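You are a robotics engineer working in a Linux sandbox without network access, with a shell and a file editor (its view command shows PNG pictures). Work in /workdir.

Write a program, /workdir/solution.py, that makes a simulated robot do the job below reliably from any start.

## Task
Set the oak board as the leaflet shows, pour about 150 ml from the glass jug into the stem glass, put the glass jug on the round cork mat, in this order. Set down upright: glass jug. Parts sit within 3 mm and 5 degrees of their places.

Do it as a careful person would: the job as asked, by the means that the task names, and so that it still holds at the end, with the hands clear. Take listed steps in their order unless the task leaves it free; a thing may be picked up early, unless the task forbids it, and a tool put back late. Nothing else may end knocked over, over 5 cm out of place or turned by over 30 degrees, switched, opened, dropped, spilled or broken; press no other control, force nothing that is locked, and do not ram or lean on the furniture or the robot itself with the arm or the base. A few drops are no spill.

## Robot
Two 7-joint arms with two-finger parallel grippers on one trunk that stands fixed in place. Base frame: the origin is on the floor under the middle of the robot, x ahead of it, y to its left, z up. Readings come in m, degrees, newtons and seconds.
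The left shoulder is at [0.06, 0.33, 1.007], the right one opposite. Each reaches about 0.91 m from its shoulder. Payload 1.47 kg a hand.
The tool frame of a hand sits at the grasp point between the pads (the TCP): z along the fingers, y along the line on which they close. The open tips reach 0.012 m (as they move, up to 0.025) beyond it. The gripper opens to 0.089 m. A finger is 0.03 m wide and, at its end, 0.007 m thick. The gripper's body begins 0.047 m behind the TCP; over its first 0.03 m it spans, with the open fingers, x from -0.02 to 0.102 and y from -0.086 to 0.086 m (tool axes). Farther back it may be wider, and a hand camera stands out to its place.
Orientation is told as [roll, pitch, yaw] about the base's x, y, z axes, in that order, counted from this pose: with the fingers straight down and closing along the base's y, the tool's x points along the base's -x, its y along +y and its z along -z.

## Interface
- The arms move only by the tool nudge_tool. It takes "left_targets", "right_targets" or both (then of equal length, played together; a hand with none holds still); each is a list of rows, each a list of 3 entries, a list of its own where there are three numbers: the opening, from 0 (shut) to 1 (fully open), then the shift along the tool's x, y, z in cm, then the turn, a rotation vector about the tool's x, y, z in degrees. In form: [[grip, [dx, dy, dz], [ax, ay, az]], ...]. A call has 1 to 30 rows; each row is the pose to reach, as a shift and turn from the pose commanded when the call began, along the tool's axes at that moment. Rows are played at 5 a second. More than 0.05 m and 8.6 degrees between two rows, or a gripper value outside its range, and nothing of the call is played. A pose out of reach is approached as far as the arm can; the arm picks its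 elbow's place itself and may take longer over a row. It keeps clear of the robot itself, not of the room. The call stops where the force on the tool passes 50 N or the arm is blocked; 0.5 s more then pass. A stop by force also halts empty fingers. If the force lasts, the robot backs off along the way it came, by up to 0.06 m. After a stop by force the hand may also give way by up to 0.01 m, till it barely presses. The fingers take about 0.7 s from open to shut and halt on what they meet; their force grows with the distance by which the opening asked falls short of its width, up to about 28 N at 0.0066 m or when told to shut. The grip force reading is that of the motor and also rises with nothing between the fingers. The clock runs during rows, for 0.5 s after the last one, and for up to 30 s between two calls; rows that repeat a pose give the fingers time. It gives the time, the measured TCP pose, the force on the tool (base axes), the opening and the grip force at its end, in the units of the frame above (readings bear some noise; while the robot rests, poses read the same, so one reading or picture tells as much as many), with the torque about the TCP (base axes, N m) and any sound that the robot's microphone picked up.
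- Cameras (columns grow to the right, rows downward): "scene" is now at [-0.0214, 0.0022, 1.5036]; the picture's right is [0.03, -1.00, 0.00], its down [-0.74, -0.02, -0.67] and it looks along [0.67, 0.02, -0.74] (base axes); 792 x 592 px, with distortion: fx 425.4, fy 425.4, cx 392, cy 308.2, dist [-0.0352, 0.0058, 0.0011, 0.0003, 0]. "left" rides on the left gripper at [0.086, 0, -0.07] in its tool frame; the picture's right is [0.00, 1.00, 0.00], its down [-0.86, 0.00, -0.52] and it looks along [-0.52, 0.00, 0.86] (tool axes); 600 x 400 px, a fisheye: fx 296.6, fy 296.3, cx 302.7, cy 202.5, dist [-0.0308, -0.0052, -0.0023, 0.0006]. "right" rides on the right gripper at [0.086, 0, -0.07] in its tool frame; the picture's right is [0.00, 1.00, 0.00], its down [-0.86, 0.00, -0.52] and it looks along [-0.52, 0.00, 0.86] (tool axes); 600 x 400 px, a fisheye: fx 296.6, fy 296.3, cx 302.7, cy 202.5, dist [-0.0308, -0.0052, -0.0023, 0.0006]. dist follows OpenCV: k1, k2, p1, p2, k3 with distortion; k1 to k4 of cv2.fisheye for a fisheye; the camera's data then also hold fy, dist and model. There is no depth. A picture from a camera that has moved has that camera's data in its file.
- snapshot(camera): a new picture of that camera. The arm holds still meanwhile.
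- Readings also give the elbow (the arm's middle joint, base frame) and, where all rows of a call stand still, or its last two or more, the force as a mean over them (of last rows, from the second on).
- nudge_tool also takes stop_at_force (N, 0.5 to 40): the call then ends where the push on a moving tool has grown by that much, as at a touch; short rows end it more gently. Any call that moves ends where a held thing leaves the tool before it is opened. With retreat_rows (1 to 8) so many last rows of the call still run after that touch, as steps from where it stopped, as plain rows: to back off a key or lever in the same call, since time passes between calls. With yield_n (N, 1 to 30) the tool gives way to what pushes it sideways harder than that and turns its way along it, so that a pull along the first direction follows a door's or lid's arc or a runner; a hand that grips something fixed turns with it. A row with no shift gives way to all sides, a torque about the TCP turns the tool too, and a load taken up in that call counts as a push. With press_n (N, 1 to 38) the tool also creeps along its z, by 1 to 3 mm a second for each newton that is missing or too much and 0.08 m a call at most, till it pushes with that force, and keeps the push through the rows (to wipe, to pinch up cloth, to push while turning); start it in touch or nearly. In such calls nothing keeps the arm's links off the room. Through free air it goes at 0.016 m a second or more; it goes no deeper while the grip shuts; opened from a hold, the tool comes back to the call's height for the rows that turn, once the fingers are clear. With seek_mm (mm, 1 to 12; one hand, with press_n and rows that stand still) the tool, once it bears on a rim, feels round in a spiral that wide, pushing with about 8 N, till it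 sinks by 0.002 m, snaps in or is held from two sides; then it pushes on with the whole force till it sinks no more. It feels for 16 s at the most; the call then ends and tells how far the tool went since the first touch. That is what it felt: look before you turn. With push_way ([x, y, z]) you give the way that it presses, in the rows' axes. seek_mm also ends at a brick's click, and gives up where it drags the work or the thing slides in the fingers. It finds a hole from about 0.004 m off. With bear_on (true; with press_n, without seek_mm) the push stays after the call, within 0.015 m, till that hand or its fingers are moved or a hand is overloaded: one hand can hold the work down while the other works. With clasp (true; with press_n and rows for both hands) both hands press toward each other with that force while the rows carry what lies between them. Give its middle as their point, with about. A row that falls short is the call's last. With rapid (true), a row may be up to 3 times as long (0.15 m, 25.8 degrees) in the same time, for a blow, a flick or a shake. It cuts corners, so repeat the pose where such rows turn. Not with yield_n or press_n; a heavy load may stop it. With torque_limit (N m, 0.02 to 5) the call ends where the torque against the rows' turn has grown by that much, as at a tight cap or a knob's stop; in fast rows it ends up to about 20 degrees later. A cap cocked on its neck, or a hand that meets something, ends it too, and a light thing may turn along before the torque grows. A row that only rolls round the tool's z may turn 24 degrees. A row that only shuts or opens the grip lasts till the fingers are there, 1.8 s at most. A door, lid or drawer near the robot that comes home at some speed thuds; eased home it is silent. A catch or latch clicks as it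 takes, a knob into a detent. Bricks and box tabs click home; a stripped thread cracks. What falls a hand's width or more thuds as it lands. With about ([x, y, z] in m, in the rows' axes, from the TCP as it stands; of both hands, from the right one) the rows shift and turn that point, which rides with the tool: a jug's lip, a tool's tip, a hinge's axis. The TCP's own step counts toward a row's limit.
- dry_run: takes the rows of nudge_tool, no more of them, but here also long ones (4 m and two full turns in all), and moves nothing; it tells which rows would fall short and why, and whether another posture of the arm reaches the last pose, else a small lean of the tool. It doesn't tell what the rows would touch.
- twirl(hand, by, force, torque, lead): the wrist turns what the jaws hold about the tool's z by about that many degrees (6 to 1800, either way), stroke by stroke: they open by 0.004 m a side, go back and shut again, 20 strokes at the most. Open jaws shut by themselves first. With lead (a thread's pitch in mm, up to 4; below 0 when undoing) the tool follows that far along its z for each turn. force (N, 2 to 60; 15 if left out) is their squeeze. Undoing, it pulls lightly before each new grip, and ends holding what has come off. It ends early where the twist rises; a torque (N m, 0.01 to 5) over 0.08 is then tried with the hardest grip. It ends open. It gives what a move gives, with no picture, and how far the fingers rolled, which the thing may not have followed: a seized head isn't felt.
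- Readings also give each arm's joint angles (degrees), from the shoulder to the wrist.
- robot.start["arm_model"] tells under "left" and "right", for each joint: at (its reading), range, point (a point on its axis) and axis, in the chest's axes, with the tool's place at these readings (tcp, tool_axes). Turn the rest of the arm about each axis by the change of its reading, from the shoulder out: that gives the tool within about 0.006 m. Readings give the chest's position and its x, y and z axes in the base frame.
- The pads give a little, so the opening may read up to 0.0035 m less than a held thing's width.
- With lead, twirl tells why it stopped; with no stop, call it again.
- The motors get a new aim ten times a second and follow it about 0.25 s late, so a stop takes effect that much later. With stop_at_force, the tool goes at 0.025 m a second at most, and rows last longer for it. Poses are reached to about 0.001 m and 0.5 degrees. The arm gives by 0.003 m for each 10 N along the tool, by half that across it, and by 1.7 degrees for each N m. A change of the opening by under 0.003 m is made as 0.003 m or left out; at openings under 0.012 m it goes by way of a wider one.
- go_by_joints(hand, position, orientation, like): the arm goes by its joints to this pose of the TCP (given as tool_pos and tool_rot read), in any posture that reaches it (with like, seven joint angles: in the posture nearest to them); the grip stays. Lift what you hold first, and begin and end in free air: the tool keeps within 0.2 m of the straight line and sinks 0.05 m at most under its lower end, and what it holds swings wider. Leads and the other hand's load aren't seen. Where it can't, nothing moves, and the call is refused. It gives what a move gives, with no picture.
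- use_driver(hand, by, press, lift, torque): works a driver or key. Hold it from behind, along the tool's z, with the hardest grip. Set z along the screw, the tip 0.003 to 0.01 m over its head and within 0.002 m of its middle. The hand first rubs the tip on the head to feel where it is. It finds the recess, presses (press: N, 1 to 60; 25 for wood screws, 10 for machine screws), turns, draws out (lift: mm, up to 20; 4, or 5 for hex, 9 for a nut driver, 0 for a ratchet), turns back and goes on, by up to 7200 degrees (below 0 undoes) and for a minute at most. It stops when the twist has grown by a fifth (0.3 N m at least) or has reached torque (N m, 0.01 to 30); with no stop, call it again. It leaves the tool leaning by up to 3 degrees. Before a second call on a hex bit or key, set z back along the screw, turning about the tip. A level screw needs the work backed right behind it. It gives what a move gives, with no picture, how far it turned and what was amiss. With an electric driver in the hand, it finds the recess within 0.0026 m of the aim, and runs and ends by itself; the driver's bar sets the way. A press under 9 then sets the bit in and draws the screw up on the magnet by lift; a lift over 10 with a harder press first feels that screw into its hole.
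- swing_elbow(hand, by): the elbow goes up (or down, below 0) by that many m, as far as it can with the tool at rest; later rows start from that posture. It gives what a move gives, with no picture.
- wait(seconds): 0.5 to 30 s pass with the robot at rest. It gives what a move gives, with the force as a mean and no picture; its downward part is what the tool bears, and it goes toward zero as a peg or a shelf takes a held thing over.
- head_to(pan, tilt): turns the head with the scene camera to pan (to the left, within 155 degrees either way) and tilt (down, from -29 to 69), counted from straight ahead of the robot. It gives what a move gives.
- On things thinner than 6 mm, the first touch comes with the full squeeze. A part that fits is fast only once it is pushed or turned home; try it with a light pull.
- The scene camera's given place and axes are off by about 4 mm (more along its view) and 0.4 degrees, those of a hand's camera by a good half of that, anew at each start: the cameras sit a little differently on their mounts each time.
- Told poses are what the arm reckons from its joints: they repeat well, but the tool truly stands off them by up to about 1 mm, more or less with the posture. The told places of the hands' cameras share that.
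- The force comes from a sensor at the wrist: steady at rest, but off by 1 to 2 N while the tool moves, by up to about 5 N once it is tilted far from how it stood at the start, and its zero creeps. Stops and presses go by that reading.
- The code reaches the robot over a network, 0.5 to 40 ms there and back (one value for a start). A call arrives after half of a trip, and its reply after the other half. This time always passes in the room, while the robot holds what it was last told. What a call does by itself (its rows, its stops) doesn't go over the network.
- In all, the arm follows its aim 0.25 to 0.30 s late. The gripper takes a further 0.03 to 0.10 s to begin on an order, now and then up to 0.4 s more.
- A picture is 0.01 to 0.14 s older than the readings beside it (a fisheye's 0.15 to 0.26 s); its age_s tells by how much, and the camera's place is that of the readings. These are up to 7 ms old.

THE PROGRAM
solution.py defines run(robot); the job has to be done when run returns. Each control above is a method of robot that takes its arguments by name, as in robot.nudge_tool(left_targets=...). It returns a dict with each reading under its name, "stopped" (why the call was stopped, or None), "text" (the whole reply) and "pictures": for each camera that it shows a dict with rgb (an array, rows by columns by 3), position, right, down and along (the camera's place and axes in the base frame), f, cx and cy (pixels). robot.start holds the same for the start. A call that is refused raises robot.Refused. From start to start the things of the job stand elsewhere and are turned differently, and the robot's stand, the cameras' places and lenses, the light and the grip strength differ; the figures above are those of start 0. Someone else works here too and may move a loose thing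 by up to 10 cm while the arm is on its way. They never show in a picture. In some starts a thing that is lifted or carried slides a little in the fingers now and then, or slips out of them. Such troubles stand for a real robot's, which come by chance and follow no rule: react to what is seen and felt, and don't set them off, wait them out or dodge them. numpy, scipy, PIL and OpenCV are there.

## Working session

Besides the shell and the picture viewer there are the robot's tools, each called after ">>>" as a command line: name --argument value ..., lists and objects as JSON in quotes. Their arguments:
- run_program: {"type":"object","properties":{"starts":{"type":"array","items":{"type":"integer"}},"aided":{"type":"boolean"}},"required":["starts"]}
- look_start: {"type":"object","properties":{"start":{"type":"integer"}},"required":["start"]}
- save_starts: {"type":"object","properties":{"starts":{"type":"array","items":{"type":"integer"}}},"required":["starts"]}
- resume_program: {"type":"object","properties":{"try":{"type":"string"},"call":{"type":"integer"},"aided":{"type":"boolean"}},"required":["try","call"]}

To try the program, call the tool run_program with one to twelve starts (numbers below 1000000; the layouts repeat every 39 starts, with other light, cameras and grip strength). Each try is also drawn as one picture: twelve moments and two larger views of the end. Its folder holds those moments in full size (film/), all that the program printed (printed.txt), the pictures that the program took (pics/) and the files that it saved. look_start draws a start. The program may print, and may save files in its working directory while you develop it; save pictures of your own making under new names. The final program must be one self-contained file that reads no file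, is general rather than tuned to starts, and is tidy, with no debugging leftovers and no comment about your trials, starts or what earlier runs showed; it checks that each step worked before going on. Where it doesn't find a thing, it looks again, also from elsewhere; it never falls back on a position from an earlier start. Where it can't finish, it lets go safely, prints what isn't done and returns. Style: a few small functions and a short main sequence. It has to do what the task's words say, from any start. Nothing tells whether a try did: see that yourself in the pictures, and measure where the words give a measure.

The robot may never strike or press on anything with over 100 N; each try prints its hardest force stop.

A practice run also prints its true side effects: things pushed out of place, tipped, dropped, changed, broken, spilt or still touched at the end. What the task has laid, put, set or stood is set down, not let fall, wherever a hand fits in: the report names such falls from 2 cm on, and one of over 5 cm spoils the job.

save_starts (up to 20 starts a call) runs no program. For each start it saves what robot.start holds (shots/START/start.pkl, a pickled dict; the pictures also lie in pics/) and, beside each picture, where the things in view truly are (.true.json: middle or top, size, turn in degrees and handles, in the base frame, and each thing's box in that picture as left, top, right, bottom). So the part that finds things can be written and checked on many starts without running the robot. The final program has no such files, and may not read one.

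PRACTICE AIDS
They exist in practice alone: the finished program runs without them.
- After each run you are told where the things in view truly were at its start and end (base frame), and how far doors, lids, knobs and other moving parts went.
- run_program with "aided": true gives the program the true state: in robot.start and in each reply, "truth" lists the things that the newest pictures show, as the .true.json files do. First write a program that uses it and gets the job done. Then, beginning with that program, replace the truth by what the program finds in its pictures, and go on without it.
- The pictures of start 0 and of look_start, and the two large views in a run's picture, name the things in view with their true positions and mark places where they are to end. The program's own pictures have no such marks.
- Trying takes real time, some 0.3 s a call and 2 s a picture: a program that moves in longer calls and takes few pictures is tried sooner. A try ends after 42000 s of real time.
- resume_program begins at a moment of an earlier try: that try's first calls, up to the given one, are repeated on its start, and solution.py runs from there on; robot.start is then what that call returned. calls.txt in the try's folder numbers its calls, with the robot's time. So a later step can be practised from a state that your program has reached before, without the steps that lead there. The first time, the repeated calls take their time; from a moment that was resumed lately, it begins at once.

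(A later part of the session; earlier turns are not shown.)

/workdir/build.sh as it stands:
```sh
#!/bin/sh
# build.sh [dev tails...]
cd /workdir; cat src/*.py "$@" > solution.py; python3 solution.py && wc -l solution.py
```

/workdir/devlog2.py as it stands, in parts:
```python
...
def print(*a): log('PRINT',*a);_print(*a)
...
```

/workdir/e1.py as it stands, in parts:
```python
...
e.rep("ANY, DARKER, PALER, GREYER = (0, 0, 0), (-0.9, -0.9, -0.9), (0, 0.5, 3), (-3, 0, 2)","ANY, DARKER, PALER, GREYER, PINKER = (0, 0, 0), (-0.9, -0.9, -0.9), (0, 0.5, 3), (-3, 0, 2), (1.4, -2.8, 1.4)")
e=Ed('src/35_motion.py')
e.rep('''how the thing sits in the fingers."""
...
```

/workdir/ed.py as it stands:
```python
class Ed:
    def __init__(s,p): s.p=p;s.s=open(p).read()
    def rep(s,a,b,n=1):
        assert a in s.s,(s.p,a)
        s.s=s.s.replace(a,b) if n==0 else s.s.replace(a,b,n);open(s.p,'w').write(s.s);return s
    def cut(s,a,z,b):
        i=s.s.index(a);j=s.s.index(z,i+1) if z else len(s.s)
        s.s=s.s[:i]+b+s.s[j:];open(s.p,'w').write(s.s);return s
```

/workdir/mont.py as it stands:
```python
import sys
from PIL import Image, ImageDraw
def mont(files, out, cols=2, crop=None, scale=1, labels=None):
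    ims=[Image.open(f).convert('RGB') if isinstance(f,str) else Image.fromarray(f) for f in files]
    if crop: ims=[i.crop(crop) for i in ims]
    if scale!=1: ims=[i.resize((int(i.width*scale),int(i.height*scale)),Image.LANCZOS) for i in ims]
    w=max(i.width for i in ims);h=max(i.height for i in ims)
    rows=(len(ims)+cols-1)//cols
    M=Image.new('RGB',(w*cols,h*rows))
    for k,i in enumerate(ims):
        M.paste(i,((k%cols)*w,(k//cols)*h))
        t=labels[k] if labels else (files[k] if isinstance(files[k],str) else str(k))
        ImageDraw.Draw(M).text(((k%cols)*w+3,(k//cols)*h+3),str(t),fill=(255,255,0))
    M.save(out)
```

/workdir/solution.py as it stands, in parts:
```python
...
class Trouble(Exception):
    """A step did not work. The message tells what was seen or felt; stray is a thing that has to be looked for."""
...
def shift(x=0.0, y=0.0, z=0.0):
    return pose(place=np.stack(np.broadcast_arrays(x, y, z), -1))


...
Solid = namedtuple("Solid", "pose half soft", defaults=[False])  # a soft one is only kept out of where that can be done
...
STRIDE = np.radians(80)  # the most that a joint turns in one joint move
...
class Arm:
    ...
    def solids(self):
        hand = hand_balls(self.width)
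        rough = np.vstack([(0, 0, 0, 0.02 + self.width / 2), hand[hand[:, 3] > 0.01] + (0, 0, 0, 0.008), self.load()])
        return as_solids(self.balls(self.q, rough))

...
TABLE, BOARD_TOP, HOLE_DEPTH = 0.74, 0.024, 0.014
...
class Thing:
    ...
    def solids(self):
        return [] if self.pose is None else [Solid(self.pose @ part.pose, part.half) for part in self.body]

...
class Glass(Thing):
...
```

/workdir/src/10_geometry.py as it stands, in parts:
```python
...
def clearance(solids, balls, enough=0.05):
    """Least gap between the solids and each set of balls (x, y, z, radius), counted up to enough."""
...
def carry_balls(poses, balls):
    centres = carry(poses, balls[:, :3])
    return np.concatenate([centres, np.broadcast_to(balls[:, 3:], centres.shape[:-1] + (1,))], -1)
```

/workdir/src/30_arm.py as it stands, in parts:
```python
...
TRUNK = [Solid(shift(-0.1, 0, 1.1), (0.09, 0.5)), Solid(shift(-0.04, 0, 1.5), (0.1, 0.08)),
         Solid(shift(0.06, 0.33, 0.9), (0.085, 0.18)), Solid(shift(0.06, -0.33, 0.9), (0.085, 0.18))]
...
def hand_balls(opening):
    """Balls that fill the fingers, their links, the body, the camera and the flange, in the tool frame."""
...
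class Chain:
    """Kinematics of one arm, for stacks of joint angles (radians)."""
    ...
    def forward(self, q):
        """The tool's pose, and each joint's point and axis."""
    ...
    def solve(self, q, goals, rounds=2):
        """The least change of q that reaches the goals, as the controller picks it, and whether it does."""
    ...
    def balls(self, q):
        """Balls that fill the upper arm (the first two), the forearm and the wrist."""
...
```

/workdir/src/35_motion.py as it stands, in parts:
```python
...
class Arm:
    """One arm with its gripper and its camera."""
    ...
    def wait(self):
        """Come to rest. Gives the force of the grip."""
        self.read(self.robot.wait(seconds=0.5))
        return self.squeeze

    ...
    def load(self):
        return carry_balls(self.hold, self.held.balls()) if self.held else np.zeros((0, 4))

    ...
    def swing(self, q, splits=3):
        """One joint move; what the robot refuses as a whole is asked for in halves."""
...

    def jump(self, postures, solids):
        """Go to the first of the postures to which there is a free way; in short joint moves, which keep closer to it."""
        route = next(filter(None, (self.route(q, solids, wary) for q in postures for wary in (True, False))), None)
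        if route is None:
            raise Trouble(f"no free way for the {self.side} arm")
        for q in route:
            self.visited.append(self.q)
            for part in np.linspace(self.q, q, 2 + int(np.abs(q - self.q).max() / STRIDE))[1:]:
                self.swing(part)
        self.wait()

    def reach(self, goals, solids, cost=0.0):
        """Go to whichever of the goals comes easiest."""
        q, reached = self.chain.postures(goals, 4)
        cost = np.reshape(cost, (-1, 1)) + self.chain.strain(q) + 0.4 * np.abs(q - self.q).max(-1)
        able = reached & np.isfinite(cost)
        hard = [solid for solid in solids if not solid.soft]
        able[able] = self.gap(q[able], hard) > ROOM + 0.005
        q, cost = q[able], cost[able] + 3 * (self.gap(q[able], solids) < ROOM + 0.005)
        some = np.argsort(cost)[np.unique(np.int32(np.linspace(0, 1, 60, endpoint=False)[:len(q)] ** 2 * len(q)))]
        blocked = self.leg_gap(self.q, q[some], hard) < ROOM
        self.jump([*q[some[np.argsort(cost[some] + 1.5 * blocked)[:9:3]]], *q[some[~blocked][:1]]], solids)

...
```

>>> resume_program --try "068_start468" --call 67

```text
start 468: the program ran to its end; ended at 116 s after 1 calls; force stops 0; side effects: none; picture: runs/071_start468/film.png
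truly, at the start (base frame, m): oak board middle [0.729, 0.115, 0.752], turned -98.0 degrees; stem glass middle [0.669, 0.39, 0.833], turned 175.0 degrees; jar of sesame seeds middle [0.567, -0.343, 0.79], turned -106.0 degrees; jar of hemp seeds middle [0.63, -0.267, 0.79], turned -75.0 degrees; jar of chia seeds middle [0.745, -0.366, 0.79], turned 89.0 degrees; covered dish of goji berries middle [0.484, -0.123, 0.762], turned 6.0 degrees; garnish strawberry middle [0.654, -0.356, 0.761], turned 39.0 degrees; wooden seed scoop middle [0.582, -0.218, 0.762], turned 82.0 degrees; red paper straw middle [0.743, 0.545, 0.759], turned -95.0 degrees; green paper straw middle [0.739, 0.505, 0.759], turned -95.0 degrees; glass jug middle [0.803, 0.378, 0.808], turned -95.0 degrees; round cork mat top [0.533, 0.054, 0.748], turned -101.0 degrees
truly, at the end (base frame, m): oak board middle [0.729, 0.115, 0.752], turned -98.0 degrees; jar of sesame seeds middle [0.567, -0.343, 0.79], turned -106.0 degrees; jar of hemp seeds middle [0.63, -0.267, 0.79], turned -75.0 degrees; jar of chia seeds middle [0.745, -0.366, 0.79], turned 89.0 degrees; covered dish of goji berries middle [0.484, -0.123, 0.762], turned 6.0 degrees; garnish strawberry middle [0.654, -0.356, 0.761], turned 39.0 degrees; wooden seed scoop middle [0.582, -0.218, 0.762], turned 82.0 degrees; red paper straw middle [0.743, 0.545, 0.759], turned -95.0 degrees; green paper straw middle [0.739, 0.505, 0.759], turned -95.0 degrees; glass jug middle [0.803, 0.378, 0.808], turned -95.0 degrees; round cork mat top [0.533, 0.054, 0.748], turned -101.0 degrees; dark grey board middle [0.734, 0.445, 0.749], turned 175.0 degrees; serving leaflet middle [0.95, 0.06, 0.873], turned -90.0 degrees; round cork mat middle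 [0.533, 0.054, 0.744], turned -101.0 degrees
R 116.3 [37.1, 82.0, -83.2, 100.6, -8.1, -87.4, 117.7] [0.7407, 0.2893, 1.0059] [87.0, 54.3, -117.6] [0.1, -0.1, 0.0] [-0.02, 0.03, -0.03] 0.0888 None
```

>>> resume_program --try "068_start468" --call 68

```text
start 468: the program ran to its end; ended at 118 s after 1 calls; force stops 1, the hardest at 78 N; side effects: none; picture: runs/072_start468/film.png
truly, at the start (base frame, m): oak board middle [0.729, 0.115, 0.752], turned -98.0 degrees; stem glass middle [0.669, 0.39, 0.833], turned 175.0 degrees; jar of sesame seeds middle [0.567, -0.343, 0.79], turned -106.0 degrees; jar of hemp seeds middle [0.63, -0.267, 0.79], turned -75.0 degrees; jar of chia seeds middle [0.745, -0.366, 0.79], turned 89.0 degrees; covered dish of goji berries middle [0.484, -0.123, 0.762], turned 6.0 degrees; garnish strawberry middle [0.654, -0.356, 0.761], turned 39.0 degrees; wooden seed scoop middle [0.582, -0.218, 0.762], turned 82.0 degrees; red paper straw middle [0.743, 0.545, 0.759], turned -95.0 degrees; green paper straw middle [0.739, 0.505, 0.759], turned -95.0 degrees; glass jug middle [0.803, 0.378, 0.808], turned -95.0 degrees; round cork mat top [0.533, 0.054, 0.748], turned -101.0 degrees
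truly, at the end (base frame, m): oak board middle [0.729, 0.115, 0.752], turned -98.0 degrees; stem glass middle [0.682, 0.388, 0.782], turned -114.0 degrees; jar of sesame seeds middle [0.567, -0.343, 0.79], turned -106.0 degrees; jar of hemp seeds middle [0.63, -0.267, 0.79], turned -75.0 degrees; jar of chia seeds middle [0.745, -0.366, 0.79], turned 89.0 degrees; covered dish of goji berries middle [0.484, -0.123, 0.762], turned 6.0 degrees; garnish strawberry middle [0.654, -0.356, 0.761], turned 39.0 degrees; wooden seed scoop middle [0.582, -0.218, 0.762], turned 82.0 degrees; red paper straw middle [0.743, 0.545, 0.759], turned -95.0 degrees; glass jug middle [0.833, 0.378, 0.808], turned -72.0 degrees; round cork mat top [0.533, 0.054, 0.748], turned -101.0 degrees; dark grey board middle [0.734, 0.445, 0.749], turned 175.0 degrees; serving leaflet middle [0.95, 0.06, 0.873], turned -90.0 degrees
R 118.2 [27.3, 58.1, -52.8, 116.5, -5.7, -75.3, 69.4] [0.721, 0.4173, 0.9689] [89.2, 64.7, -90.4] [-0.6, -0.8, 0.3] [-0.03, 0.01, 0.09] 0.0888 stopped (left hand): the force on the tool passed its limit at 78 N (the readings are from after the stop); the commanded pose is now the measured one
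```

```bash
cd /workdir; ./build.sh; cat > mv2.py <<'EOF'
from lib import *
np.set_printoptions(precision=0, suppress=True, linewidth=220)
rows=[]
for n in (468,471):
    c=Chain(pickle.load(open('shots/%d/start.pkl'%(n%39),'rb')),'left')
    for L in pickle.load(open(f'runs/069_start{n}/log.pkl','rb')):
        a,b=L[:2];asked=[a]+L[3::2];got=[a]+L[4::2]
        for i in range(1,len(got)): rows.append((c,asked[i-1],asked[i],got[i-1],got[i],i==len(got)-1))
st=pickle.load(open('shots/490/start.pkl','rb'));C={s:Chain(st,s) for s in ('left','right')}
n1=len(rows)
for k,q0,q1,dur,_ in pickle.load(open('runs/060_start490/moves.pkl','rb')): rows.append((C[k['hand']],np.radians(q0),np.radians(k['like']),np.radians(q0),np.radians(q1),2))
s=np.linspace(0,1,20)[:,None];H=hand_balls(.089)
def path(c,a,b): return carry_balls(c.forward(a+(b-a)*s)[0],H)[...,:3]
out=[]
for c,p0,p1,g0,g1,end in rows:
    A,B,E=path(c,p0,p1),path(c,g0,g1),path(c,g0,p1)
    out.append((np.degrees(np.abs(p1-g1).max()),1000*norm(A-B,axis=-1).max(),1000*norm(E-B,axis=-1).max(),np.degrees(np.abs(p1-p0).max()),end,*np.degrees(p1),*np.degrees(g1-p1)))
O=np.array(out)
for e,nm in ((0,'split pts'),(1,'ends'),(2,'060')):
    x=O[O[:,4]==e];print(nm,len(x),'dev pct',np.percentile(x[:,0],[50,90,99,100]),'path mm',np.percentile(x[:,1],[50,90,99,100]),'rechecked',np.percentile(x[:,2],[50,90,99,100]))
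for r in O[np.argsort(-O[:,0])[:22]]: print(r[:5],r[5:12],r[12:])
print(np.degrees(rows[0][0].limits).tolist())
c=rows[0][0];a=np.radians([-16.3,43.7,-28.5,78.6,-110,-59.2,131]);g=np.radians([37.1,82,-83.2,100.6,-8.1,-87.4,117.7]);G=c.forward(g)[0]
for t in np.linspace(0,1,6): q,ok=c.solve(a+(g-a)*t,G,20);print(np.degrees(q),ok,np.degrees(q-a))
EOF
python3 mv2.py
```

```text
1677 solution.py
split pts 161 dev pct [ 1.  5. 11. 12.] path mm [1. 2. 3. 4.] rechecked [1. 2. 3. 4.]
ends 100 dev pct [ 2.  6. 18. 21.] path mm [1. 3. 5. 7.] rechecked [1. 3. 4. 4.]
060 198 dev pct [ 1.  4. 10. 15.] path mm [ 2.  3.  8. 23.] rechecked [ 2.  3.  8. 23.]
[21.  2.  1. 55.  1.] [  12.    0.   -8.  139.   79.   23. -152.] [-21.  -0.  21.   0.  -0.  -0.   0.]
[18.  3.  2. 51.  1.] [ 49.   0. -19. 146. -47.  32. -74.] [-18.  -0.  17.  -0.   0.  -0.  -0.]
[15.  4.  4. 77.  2.] [ 45.  -1. -31. 126. -42.  60.  61.] [-15.   0.  15.  -0.   0.  -0.  -1.]
[15.  2.  2. 75.  1.] [   8.    0.  -11.  141.  102.   13. -116.] [ 15.   0. -15.  -0.  -1.   0.   0.]
[ 13.  23.  23. 154.   2.] [ 49.  -3. -81. 140. 116.  28. -65.] [-13.   1.  13.   0.  -0.   1.   1.]
[12.  1.  1. 69.  0.] [ 26.  -3. -38. 127.  14.  64. -18.] [-12.   1.  11.  -0.   1.   0.  -1.]
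[11.  2.  2. 55.  0.] [ -8.   2.  -8. 130.  67.  32. -98.] [-10.  -0.  11.   0.   0.  -1.   0.]
[11.  1.  1. 72.  1.] [  58.    2.  -28.  145.   78.   10. -102.] [-10.  -0.  11.   0.   0.  -0.  -0.]
[10.  3.  3. 79.  0.] [ -0.   2.  25. 118. -20.  90. -68.] [-10.   0.  10.  -0.  -0.   0.   0.]
[10.  3.  3. 67.  2.] [-17.  -0.   8. 119.  35.  55.  92.] [-10.  -0.  10.   0.  -0.  -0.   0.]
[10.  1.  1. 63.  0.] [  5.  -3.  35. 153. -63.  58.  38.] [ 10.   0. -10.   0.  -1.   0.   0.]
[10.  1.  1. 64.  0.] [-12.  -1.  16. 121. -14.  79.  40.] [10. -0. -9.  0. -0. -0.  0.]
[ 9.  2.  2. 75.  1.] [-62.  -1.  50. 126.  39.  88. 164.] [ 9.  0. -9.  0. -0. -0.  0.]
[ 9.  3.  3. 42.  0.] [-18.   2. -21. 156. -93. -62.   8.] [-9.  0.  9. -0. -0.  0.  0.]
[ 9.  1.  1. 62.  1.] [-45.   2.  16. 152. 130.  53. 121.] [ 9. -0. -9.  0.  0.  0.  0.]
[ 9.  6.  6. 52.  2.] [ 49.  -3. -81. 140. 116.  28. -65.] [-9.  1.  9.  0. -0.  1.  1.]
[ 8.  2.  2. 74.  2.] [-17.   1.  -7. 118.  44.  67. -52.] [ 8.  0. -8. -0.  0.  0.  0.]
[ 8.  3.  3. 63.  0.] [ 30.  -1. -24. 112.   0.  80.  26.] [-8.  0.  8. -0. -0.  0. -0.]
[ 8.  1.  2. 76.  0.] [ -7.  -2.  29. 137.  18.  60.   6.] [-8. -0.  8. -0.  0.  0. -1.]
[ 8.  2.  2. 42.  0.] [-18.   2. -21. 156. -93. -62.   8.] [-8.  0.  8. -0. -0.  0. -0.]
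[ 8.  2.  2. 37.  2.] [ 35.  -7.  -6. 134. -43.  58.  64.] [-8.  0.  8. -0.  1. -0. -1.]
[ 8.  2.  2. 64.  1.] [ 24.   0. -34. 133.   1.  47. 119.] [-8.  0.  8. -0.  0.  0. -0.]
[[-175.0, 175.0], [-116.00000000000001, 118.00000000000001], [-175.0, 175.0], [-3.0000000000000004, 181.0], [-175.0, 175.0], [-95.0, 178.0], [-175.0, 175.0]]
[-11.  41.  -0. 108. -41. -64.  56.] True [  6.  -3.  28.  30.  69.  -4. -75.]
[  7.  44. -23. 106. -37. -71.  68.] True [ 23.  -0.   5.  27.  73. -11. -63.]
[ 22.  51. -44. 104. -30. -77.  81.] True [ 38.   8. -16.  25.  80. -18. -50.]
[ 31.  62. -61. 102. -23. -82.  94.] True [ 47.  18. -32.  24.  87. -23. -37.]
[ 35.  73. -74. 101. -15. -86. 107.] True [ 52.  29. -45.  23.  95. -27. -24.]
[ 37.  82. -83. 101.  -8. -87. 118.] True [ 53.  38. -55.  22. 102. -28. -13.]
```

```bash
cd /workdir && cat > probe_r.py <<'EOF'


import pickle
np.set_printoptions(precision=1, suppress=True, linewidth=200)
def run(robot):
    first = pickle.load(open('/workdir/shots/0/start.pkl', 'rb'))
    class R:
        start, Refused = first, robot.Refused
        def __getattr__(s, n): return getattr(robot, n)
    arm = Arm(R(), 'left'); arm.wait(); c = arm.chain
    a, g = arm.q, np.radians([37.1, 82, -83.2, 100.6, -8.1, -87.4, 117.7]); G = c.forward(g)[0]
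    def stats(a, b):
        s = np.linspace(0, 1, 40)[:, None]; q = a + (b - a) * s; P = c.forward(q)[0][:, :3, 3]
        return 'stray %.3f sink %.3f trunk %.3f' % (norm(P - P[0] - (P[-1] - P[0]) * s, axis=1).max(), P[[0, -1], 2].min() - P[:, 2].min(), clearance(TRUNK, arm.balls(q)[..., 2:, :], 0.3).min())
    for t in (0.8, 0.6, 0.4, 0.3, 0.2, 0.1, 0, -0.1, -0.2):
        like = c.solve(a + (g - a) * t, G, 20)[0]
        t0 = robot.wait(seconds=0.5)['time']; s = stats(arm.q, like)
        try: arm.swing(like, 0)
        except Trouble as e: print(e)
        t1 = robot.wait(seconds=0.5)['time']
        print(t, np.degrees(like), np.degrees(arm.q), '%.1fs' % (t1 - t0 - 1), s)
        try: arm.swing(a, 0)
        except Trouble as e: print(e)
        if np.abs(arm.q - a).max() > 0.1: print('  back at', np.degrees(arm.q))
EOF
./build.sh probe_r.py
```

```text
1701 solution.py
```

>>> resume_program --try "068_start468" --call 65

```text
start 468: the program ran to its end; ended at 184 s after 37 calls; force stops 0; side effects: spilled 218 ml or g; something was spilt; picture: runs/073_start468/film.png
truly, at the start (base frame, m): oak board middle [0.729, 0.115, 0.752], turned -98.0 degrees; stem glass middle [0.669, 0.39, 0.833], turned 175.0 degrees; jar of sesame seeds middle [0.567, -0.343, 0.79], turned -106.0 degrees; jar of hemp seeds middle [0.63, -0.267, 0.79], turned -75.0 degrees; jar of chia seeds middle [0.745, -0.366, 0.79], turned 89.0 degrees; covered dish of goji berries middle [0.484, -0.123, 0.762], turned 6.0 degrees; garnish strawberry middle [0.654, -0.356, 0.761], turned 39.0 degrees; wooden seed scoop middle [0.582, -0.218, 0.762], turned 82.0 degrees; red paper straw middle [0.743, 0.545, 0.759], turned -95.0 degrees; green paper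 straw middle [0.739, 0.505, 0.759], turned -95.0 degrees; glass jug middle [0.803, 0.378, 0.808], turned -95.0 degrees; round cork mat top [0.533, 0.054, 0.748], turned -101.0 degrees
truly, at the end (base frame, m): oak board middle [0.729, 0.115, 0.752], turned -98.0 degrees; stem glass middle [0.633, 0.369, 0.78], turned 144.0 degrees; jar of sesame seeds middle [0.567, -0.343, 0.79], turned -106.0 degrees; jar of hemp seeds middle [0.63, -0.267, 0.79], turned -75.0 degrees; jar of chia seeds middle [0.745, -0.366, 0.79], turned 89.0 degrees; covered dish of goji berries middle [0.484, -0.123, 0.762], turned 6.0 degrees; garnish strawberry middle [0.654, -0.356, 0.761], turned 39.0 degrees; wooden seed scoop middle [0.582, -0.218, 0.762], turned 82.0 degrees; red paper straw middle [0.743, 0.546, 0.759], turned -95.0 degrees; green paper straw middle [0.711, 0.508, 0.759], turned -96.0 degrees; glass jug middle [0.73, 0.481, 0.778], turned 68.0 degrees; round cork mat top [0.533, 0.054, 0.748], turned -101.0 degrees; dark grey board middle [0.734, 0.446, 0.749], turned 175.0 degrees
0.8 [ 35.3  72.7 -73.7 101.2 -15.  -85.7 107.1] [ 33.8  68.7 -69.4 101.2 -18.4 -84.5 102.6] 2.6s stray 0.067 sink 0.023 trunk 0.228
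0.6 [ 30.6  61.7 -60.8 102.4 -23.1 -82.3  94.2] [ 37.1  81.9 -83.  100.6  -8.  -87.3 117.7] 3.5s stray 0.052 sink 0.003 trunk 0.221
0.4 [ 21.7  51.5 -44.5 104.  -30.5 -77.1  81. ] [ 37.2  82.2 -83.5 100.7  -8.1 -87.2 118. ] 2.8s stray 0.051 sink 0.000 trunk 0.214
0.3 [ 14.7  46.9 -33.9 105.  -34.  -73.8  74. ] [ 36.9  82.  -83.  100.3  -8.  -87.4 117.5] 2.9s stray 0.052 sink 0.000 trunk 0.210
0.2 [  7.1  43.7 -23.3 106.  -36.7 -70.5  67.7] [ 37.3  82.2 -83.3 100.7  -7.8 -87.2 117.8] 2.9s stray 0.052 sink 0.000 trunk 0.208
0.1 [ -1.4  41.6 -12.  107.1 -39.  -67.2  61.6] [ 37.   82.  -83.1 100.5  -8.1 -87.4 117.7] 2.9s stray 0.050 sink 0.000 trunk 0.206
0 [-10.6  40.8  -0.2 108.1 -40.8 -63.6  55.6] [ 37.2  82.1 -83.4 100.6  -8.1 -87.3 117.8] 2.8s stray 0.047 sink 0.000 trunk 0.204
-0.1 [-19.   41.1  10.4 109.1 -42.  -60.4  50. ] [ 36.9  82.1 -83.2 100.4  -8.  -87.5 117.8] 2.9s stray 0.044 sink 0.000 trunk 0.203
-0.2 [-27.4  42.4  21.2 110.2 -42.8 -56.9  44.1] [ 37.   82.  -83.3 100.3  -8.3 -87.4 118. ] 2.8s stray 0.041 sink 0.000 trunk 0.202
```

```bash
cd /workdir; ./build.sh; cat > k468.py <<'EOF'
from lib import *
np.set_printoptions(precision=0, suppress=True, linewidth=220)
c=Chain(pickle.load(open('shots/0/start.pkl','rb')),'left')
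a=np.radians([-16.3,43.7,-28.5,78.6,-110,-59.2,131]);g=np.radians([37.1,82,-83.2,100.6,-8.1,-87.4,117.7]);G=c.forward(g)[0]
gl=Glass('glass');gl.pose=shift(.669,.39,.748)
tab=[Solid(shift(1.2,0,TABLE-.2),(1,1,.2))]
print('tool z',(100*G[:3,2]).round(),'x',(100*G[:3,0]).round())
s=np.linspace(0,1,40)[:,None]
for t in (1,.8,.75,.7,.6,.4,.2,0,-.2):
    q=c.solve(a+(g-a)*t,G,20)[0];B=np.concatenate([c.balls(a+(q-a)*s),carry_balls(c.forward(a+(q-a)*s)[0],hand_balls(.089))],-2)
    gg=1000*clearance(gl.solids(),B[:,:,None],.3);tt=1000*clearance(tab,B[:,:,None],.5)
    print(t,np.degrees(q),'glass end',gg[-1,:6],gg[-1,6:].min().round(),'path',gg[:,:6].min().round(),gg[:,6:].min().round(),'table',tt[:,:6].min().round(),'wrist',1000*B[-1,5,:3])
EOF
python3 k468.py
```

```text
1677 solution.py
tool z [ 91. -42.  -3.] x [27. 52. 81.]
1 [ 37.  82. -83. 101.  -8. -87. 118.] glass end [300. 287. 192. 141.  80.  60.] 31.0 path 60.0 -28.0 table 159.0 wrist [ 549.  463. 1002.]
0.8 [ 35.  73. -74. 101. -15. -86. 107.] glass end [300. 298. 204. 150.  82.  52.] 31.0 path 52.0 -26.0 table 163.0 wrist [547. 460. 989.]
0.75 [ 34.  70. -71. 101. -17. -85. 104.] glass end [300. 300. 208. 152.  83.  50.] 31.0 path 50.0 -21.0 table 163.0 wrist [546. 459. 985.]
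0.7 [ 33.  67. -68. 102. -19. -84. 101.] glass end [300. 300. 211. 155.  84.  48.] 31.0 path 48.0 -16.0 table 163.0 wrist [546. 457. 981.]
0.6 [ 31.  62. -61. 102. -23. -82.  94.] glass end [300. 300. 219. 161.  86.  45.] 31.0 path 45.0 -17.0 table 158.0 wrist [544. 454. 973.]
0.4 [ 22.  51. -44. 104. -30. -77.  81.] glass end [300. 300. 234. 172.  91.  39.] 31.0 path 39.0 -6.0 table 145.0 wrist [539. 444. 960.]
0.2 [  7.  44. -23. 106. -37. -71.  68.] glass end [300. 300. 246. 181.  96.  37.] 31.0 path 37.0 3.0 table 134.0 wrist [533. 432. 949.]
0 [-11.  41.  -0. 108. -41. -64.  56.] glass end [300. 300. 254. 188. 101.  39.] 31.0 path 39.0 9.0 table 127.0 wrist [526. 419. 942.]
-0.2 [-27.  42.  21. 110. -43. -57.  44.] glass end [300. 300. 260. 193. 106.  42.] 31.0 path 41.0 9.0 table 123.0 wrist [520. 405. 938.]
```

```bash
cd /workdir; python3 - <<'EOF'
from ed import Ed
e=Ed('src/35_motion.py')
e.cut('''    def jump(self, postures, solids):''','''    def reach(''','''    def stops(self, a, b, solids):
        """Postures that part a joint move into short ones, which keep closer to their line, where the links have most room."""
        if np.abs(b - a).max() < STRIDE:
            return [b]
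        middles = np.linspace(a, b, 11)[[5, 4, 6, 3, 7]]
        middle = middles[np.argmax(clearance(solids, self.chain.balls(middles), 0.08))]
        return self.stops(a, middle, solids) + self.stops(middle, b, solids)

    def jump(self, postures, solids):
        """Go to the first of the postures to which there is a free way."""
        route = next(filter(None, (self.route(q, solids, wary) for q in postures for wary in (True, False))), None)
        if route is None:
            raise Trouble(f"no free way for the {self.side} arm")
        way = [self.q]
        for q in route:
            self.visited.append(way[-1])
            way += self.stops(way[-1], q, solids)
        for planned, q in zip(way, way[1:]):
            if norm(self.chain.balls(self.q) - self.chain.balls(planned), axis=1).max() > 0.05:
                raise Trouble(f"the {self.side} arm took another posture than planned")
            self.swing(q)
        self.wait()

''')
EOF
cat >> mv2.py <<'EOF'
print('link shift mm',np.percentile([1000*norm(c.balls(p1)-c.balls(g1),axis=1).max() for c,p0,p1,g0,g1,e in rows],[50,90,99,100]))
c=rows[0][0];print('in the hit',1000*norm(c.balls(g)-c.balls(c.solve(a,G,20)[0]),axis=1).max())
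EOF
python3 mv2.py | tail -2; ./build.sh; awk 'length>135' solution.py | wc -l; time timeout 500 python3 t.py 0 22 7 33
```

```text
link shift mm [ 2.  5.  9. 13.]
in the hit 236.4646647477858
1689 solution.py
0
0 [1155s 167p cpu 213] ses:r1.2 hem:r1.3 chi:r1.2 goj:r1.4 str:r4.0 sco:r1.6 gla:l1.6 red:l3.5 gre:l1.8 jug(71):l1.6 jug(62):l3.0* jug:l4.6 
22 [1137s 167p cpu 197] ses:r1.2 hem:r1.2 chi:r1.2 goj:r1.2 str:r3.9 sco:r1.6 gla(51):l3.1* gla:l1.4 red:l2.9 gre:l2.0 jug(62):l3.3* jug:l3.2 
7 [1109s 167p cpu 196] ses:r1.4 hem:r1.3 chi:r1.3 goj:r1.3 str:r4.0 sco:r1.5 gla:l2.0 red:l3.9 gre:l1.8 jug(68):l3.4* jug(62):l2.8* jug:l3.9 
33 [1046s 160p cpu 145] ses:r1.2 hem:r1.3 chi:r1.2 goj:r1.2 str:r3.8 sco:r1.5 gla:l1.6 red:r2.9 gre:l1.7 jug(62):l1.5 jug:l3.7 
real	6m33.440s
user	12m21.134s
sys	0m4.926s
```

```bash
cd /workdir && ./build.sh && cp solution.py final_074.py; diff final_054.py solution.py
```

```text
1689 solution.py
390a391
> STRIDE = np.radians(80)  # the most that a joint turns in one joint move
638a640,647
>     def stops(self, a, b, solids):
>         """Postures that part a joint move into short ones, which keep closer to their line, where the links have most room."""
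>         if np.abs(b - a).max() < STRIDE:
>             return [b]
>         middles = np.linspace(a, b, 11)[[5, 4, 6, 3, 7]]
>         middle = middles[np.argmax(clearance(solids, self.chain.balls(middles), 0.08))]
>         return self.stops(a, middle, solids) + self.stops(middle, b, solids)
> 
643a653
>         way = [self.q]
645c655,659
<             self.visited.append(self.q)
---
>             self.visited.append(way[-1])
>             way += self.stops(way[-1], q, solids)
>         for planned, q in zip(way, way[1:]):
>             if norm(self.chain.balls(self.q) - self.chain.balls(planned), axis=1).max() > 0.05:
>                 raise Trouble(f"the {self.side} arm took another posture than planned")
1646c1660
<     """Set down whatever is still held, and take the arms out of the way."""
---
>     """Raise whatever is still held clear of everything, set it down, and take the arms out of the way."""
1648a1663,1664
>             table.rest(table.other(arm))
>             arm.play(steps(way_over(arm.tool, arm.tool)[:2], 0.01))
```

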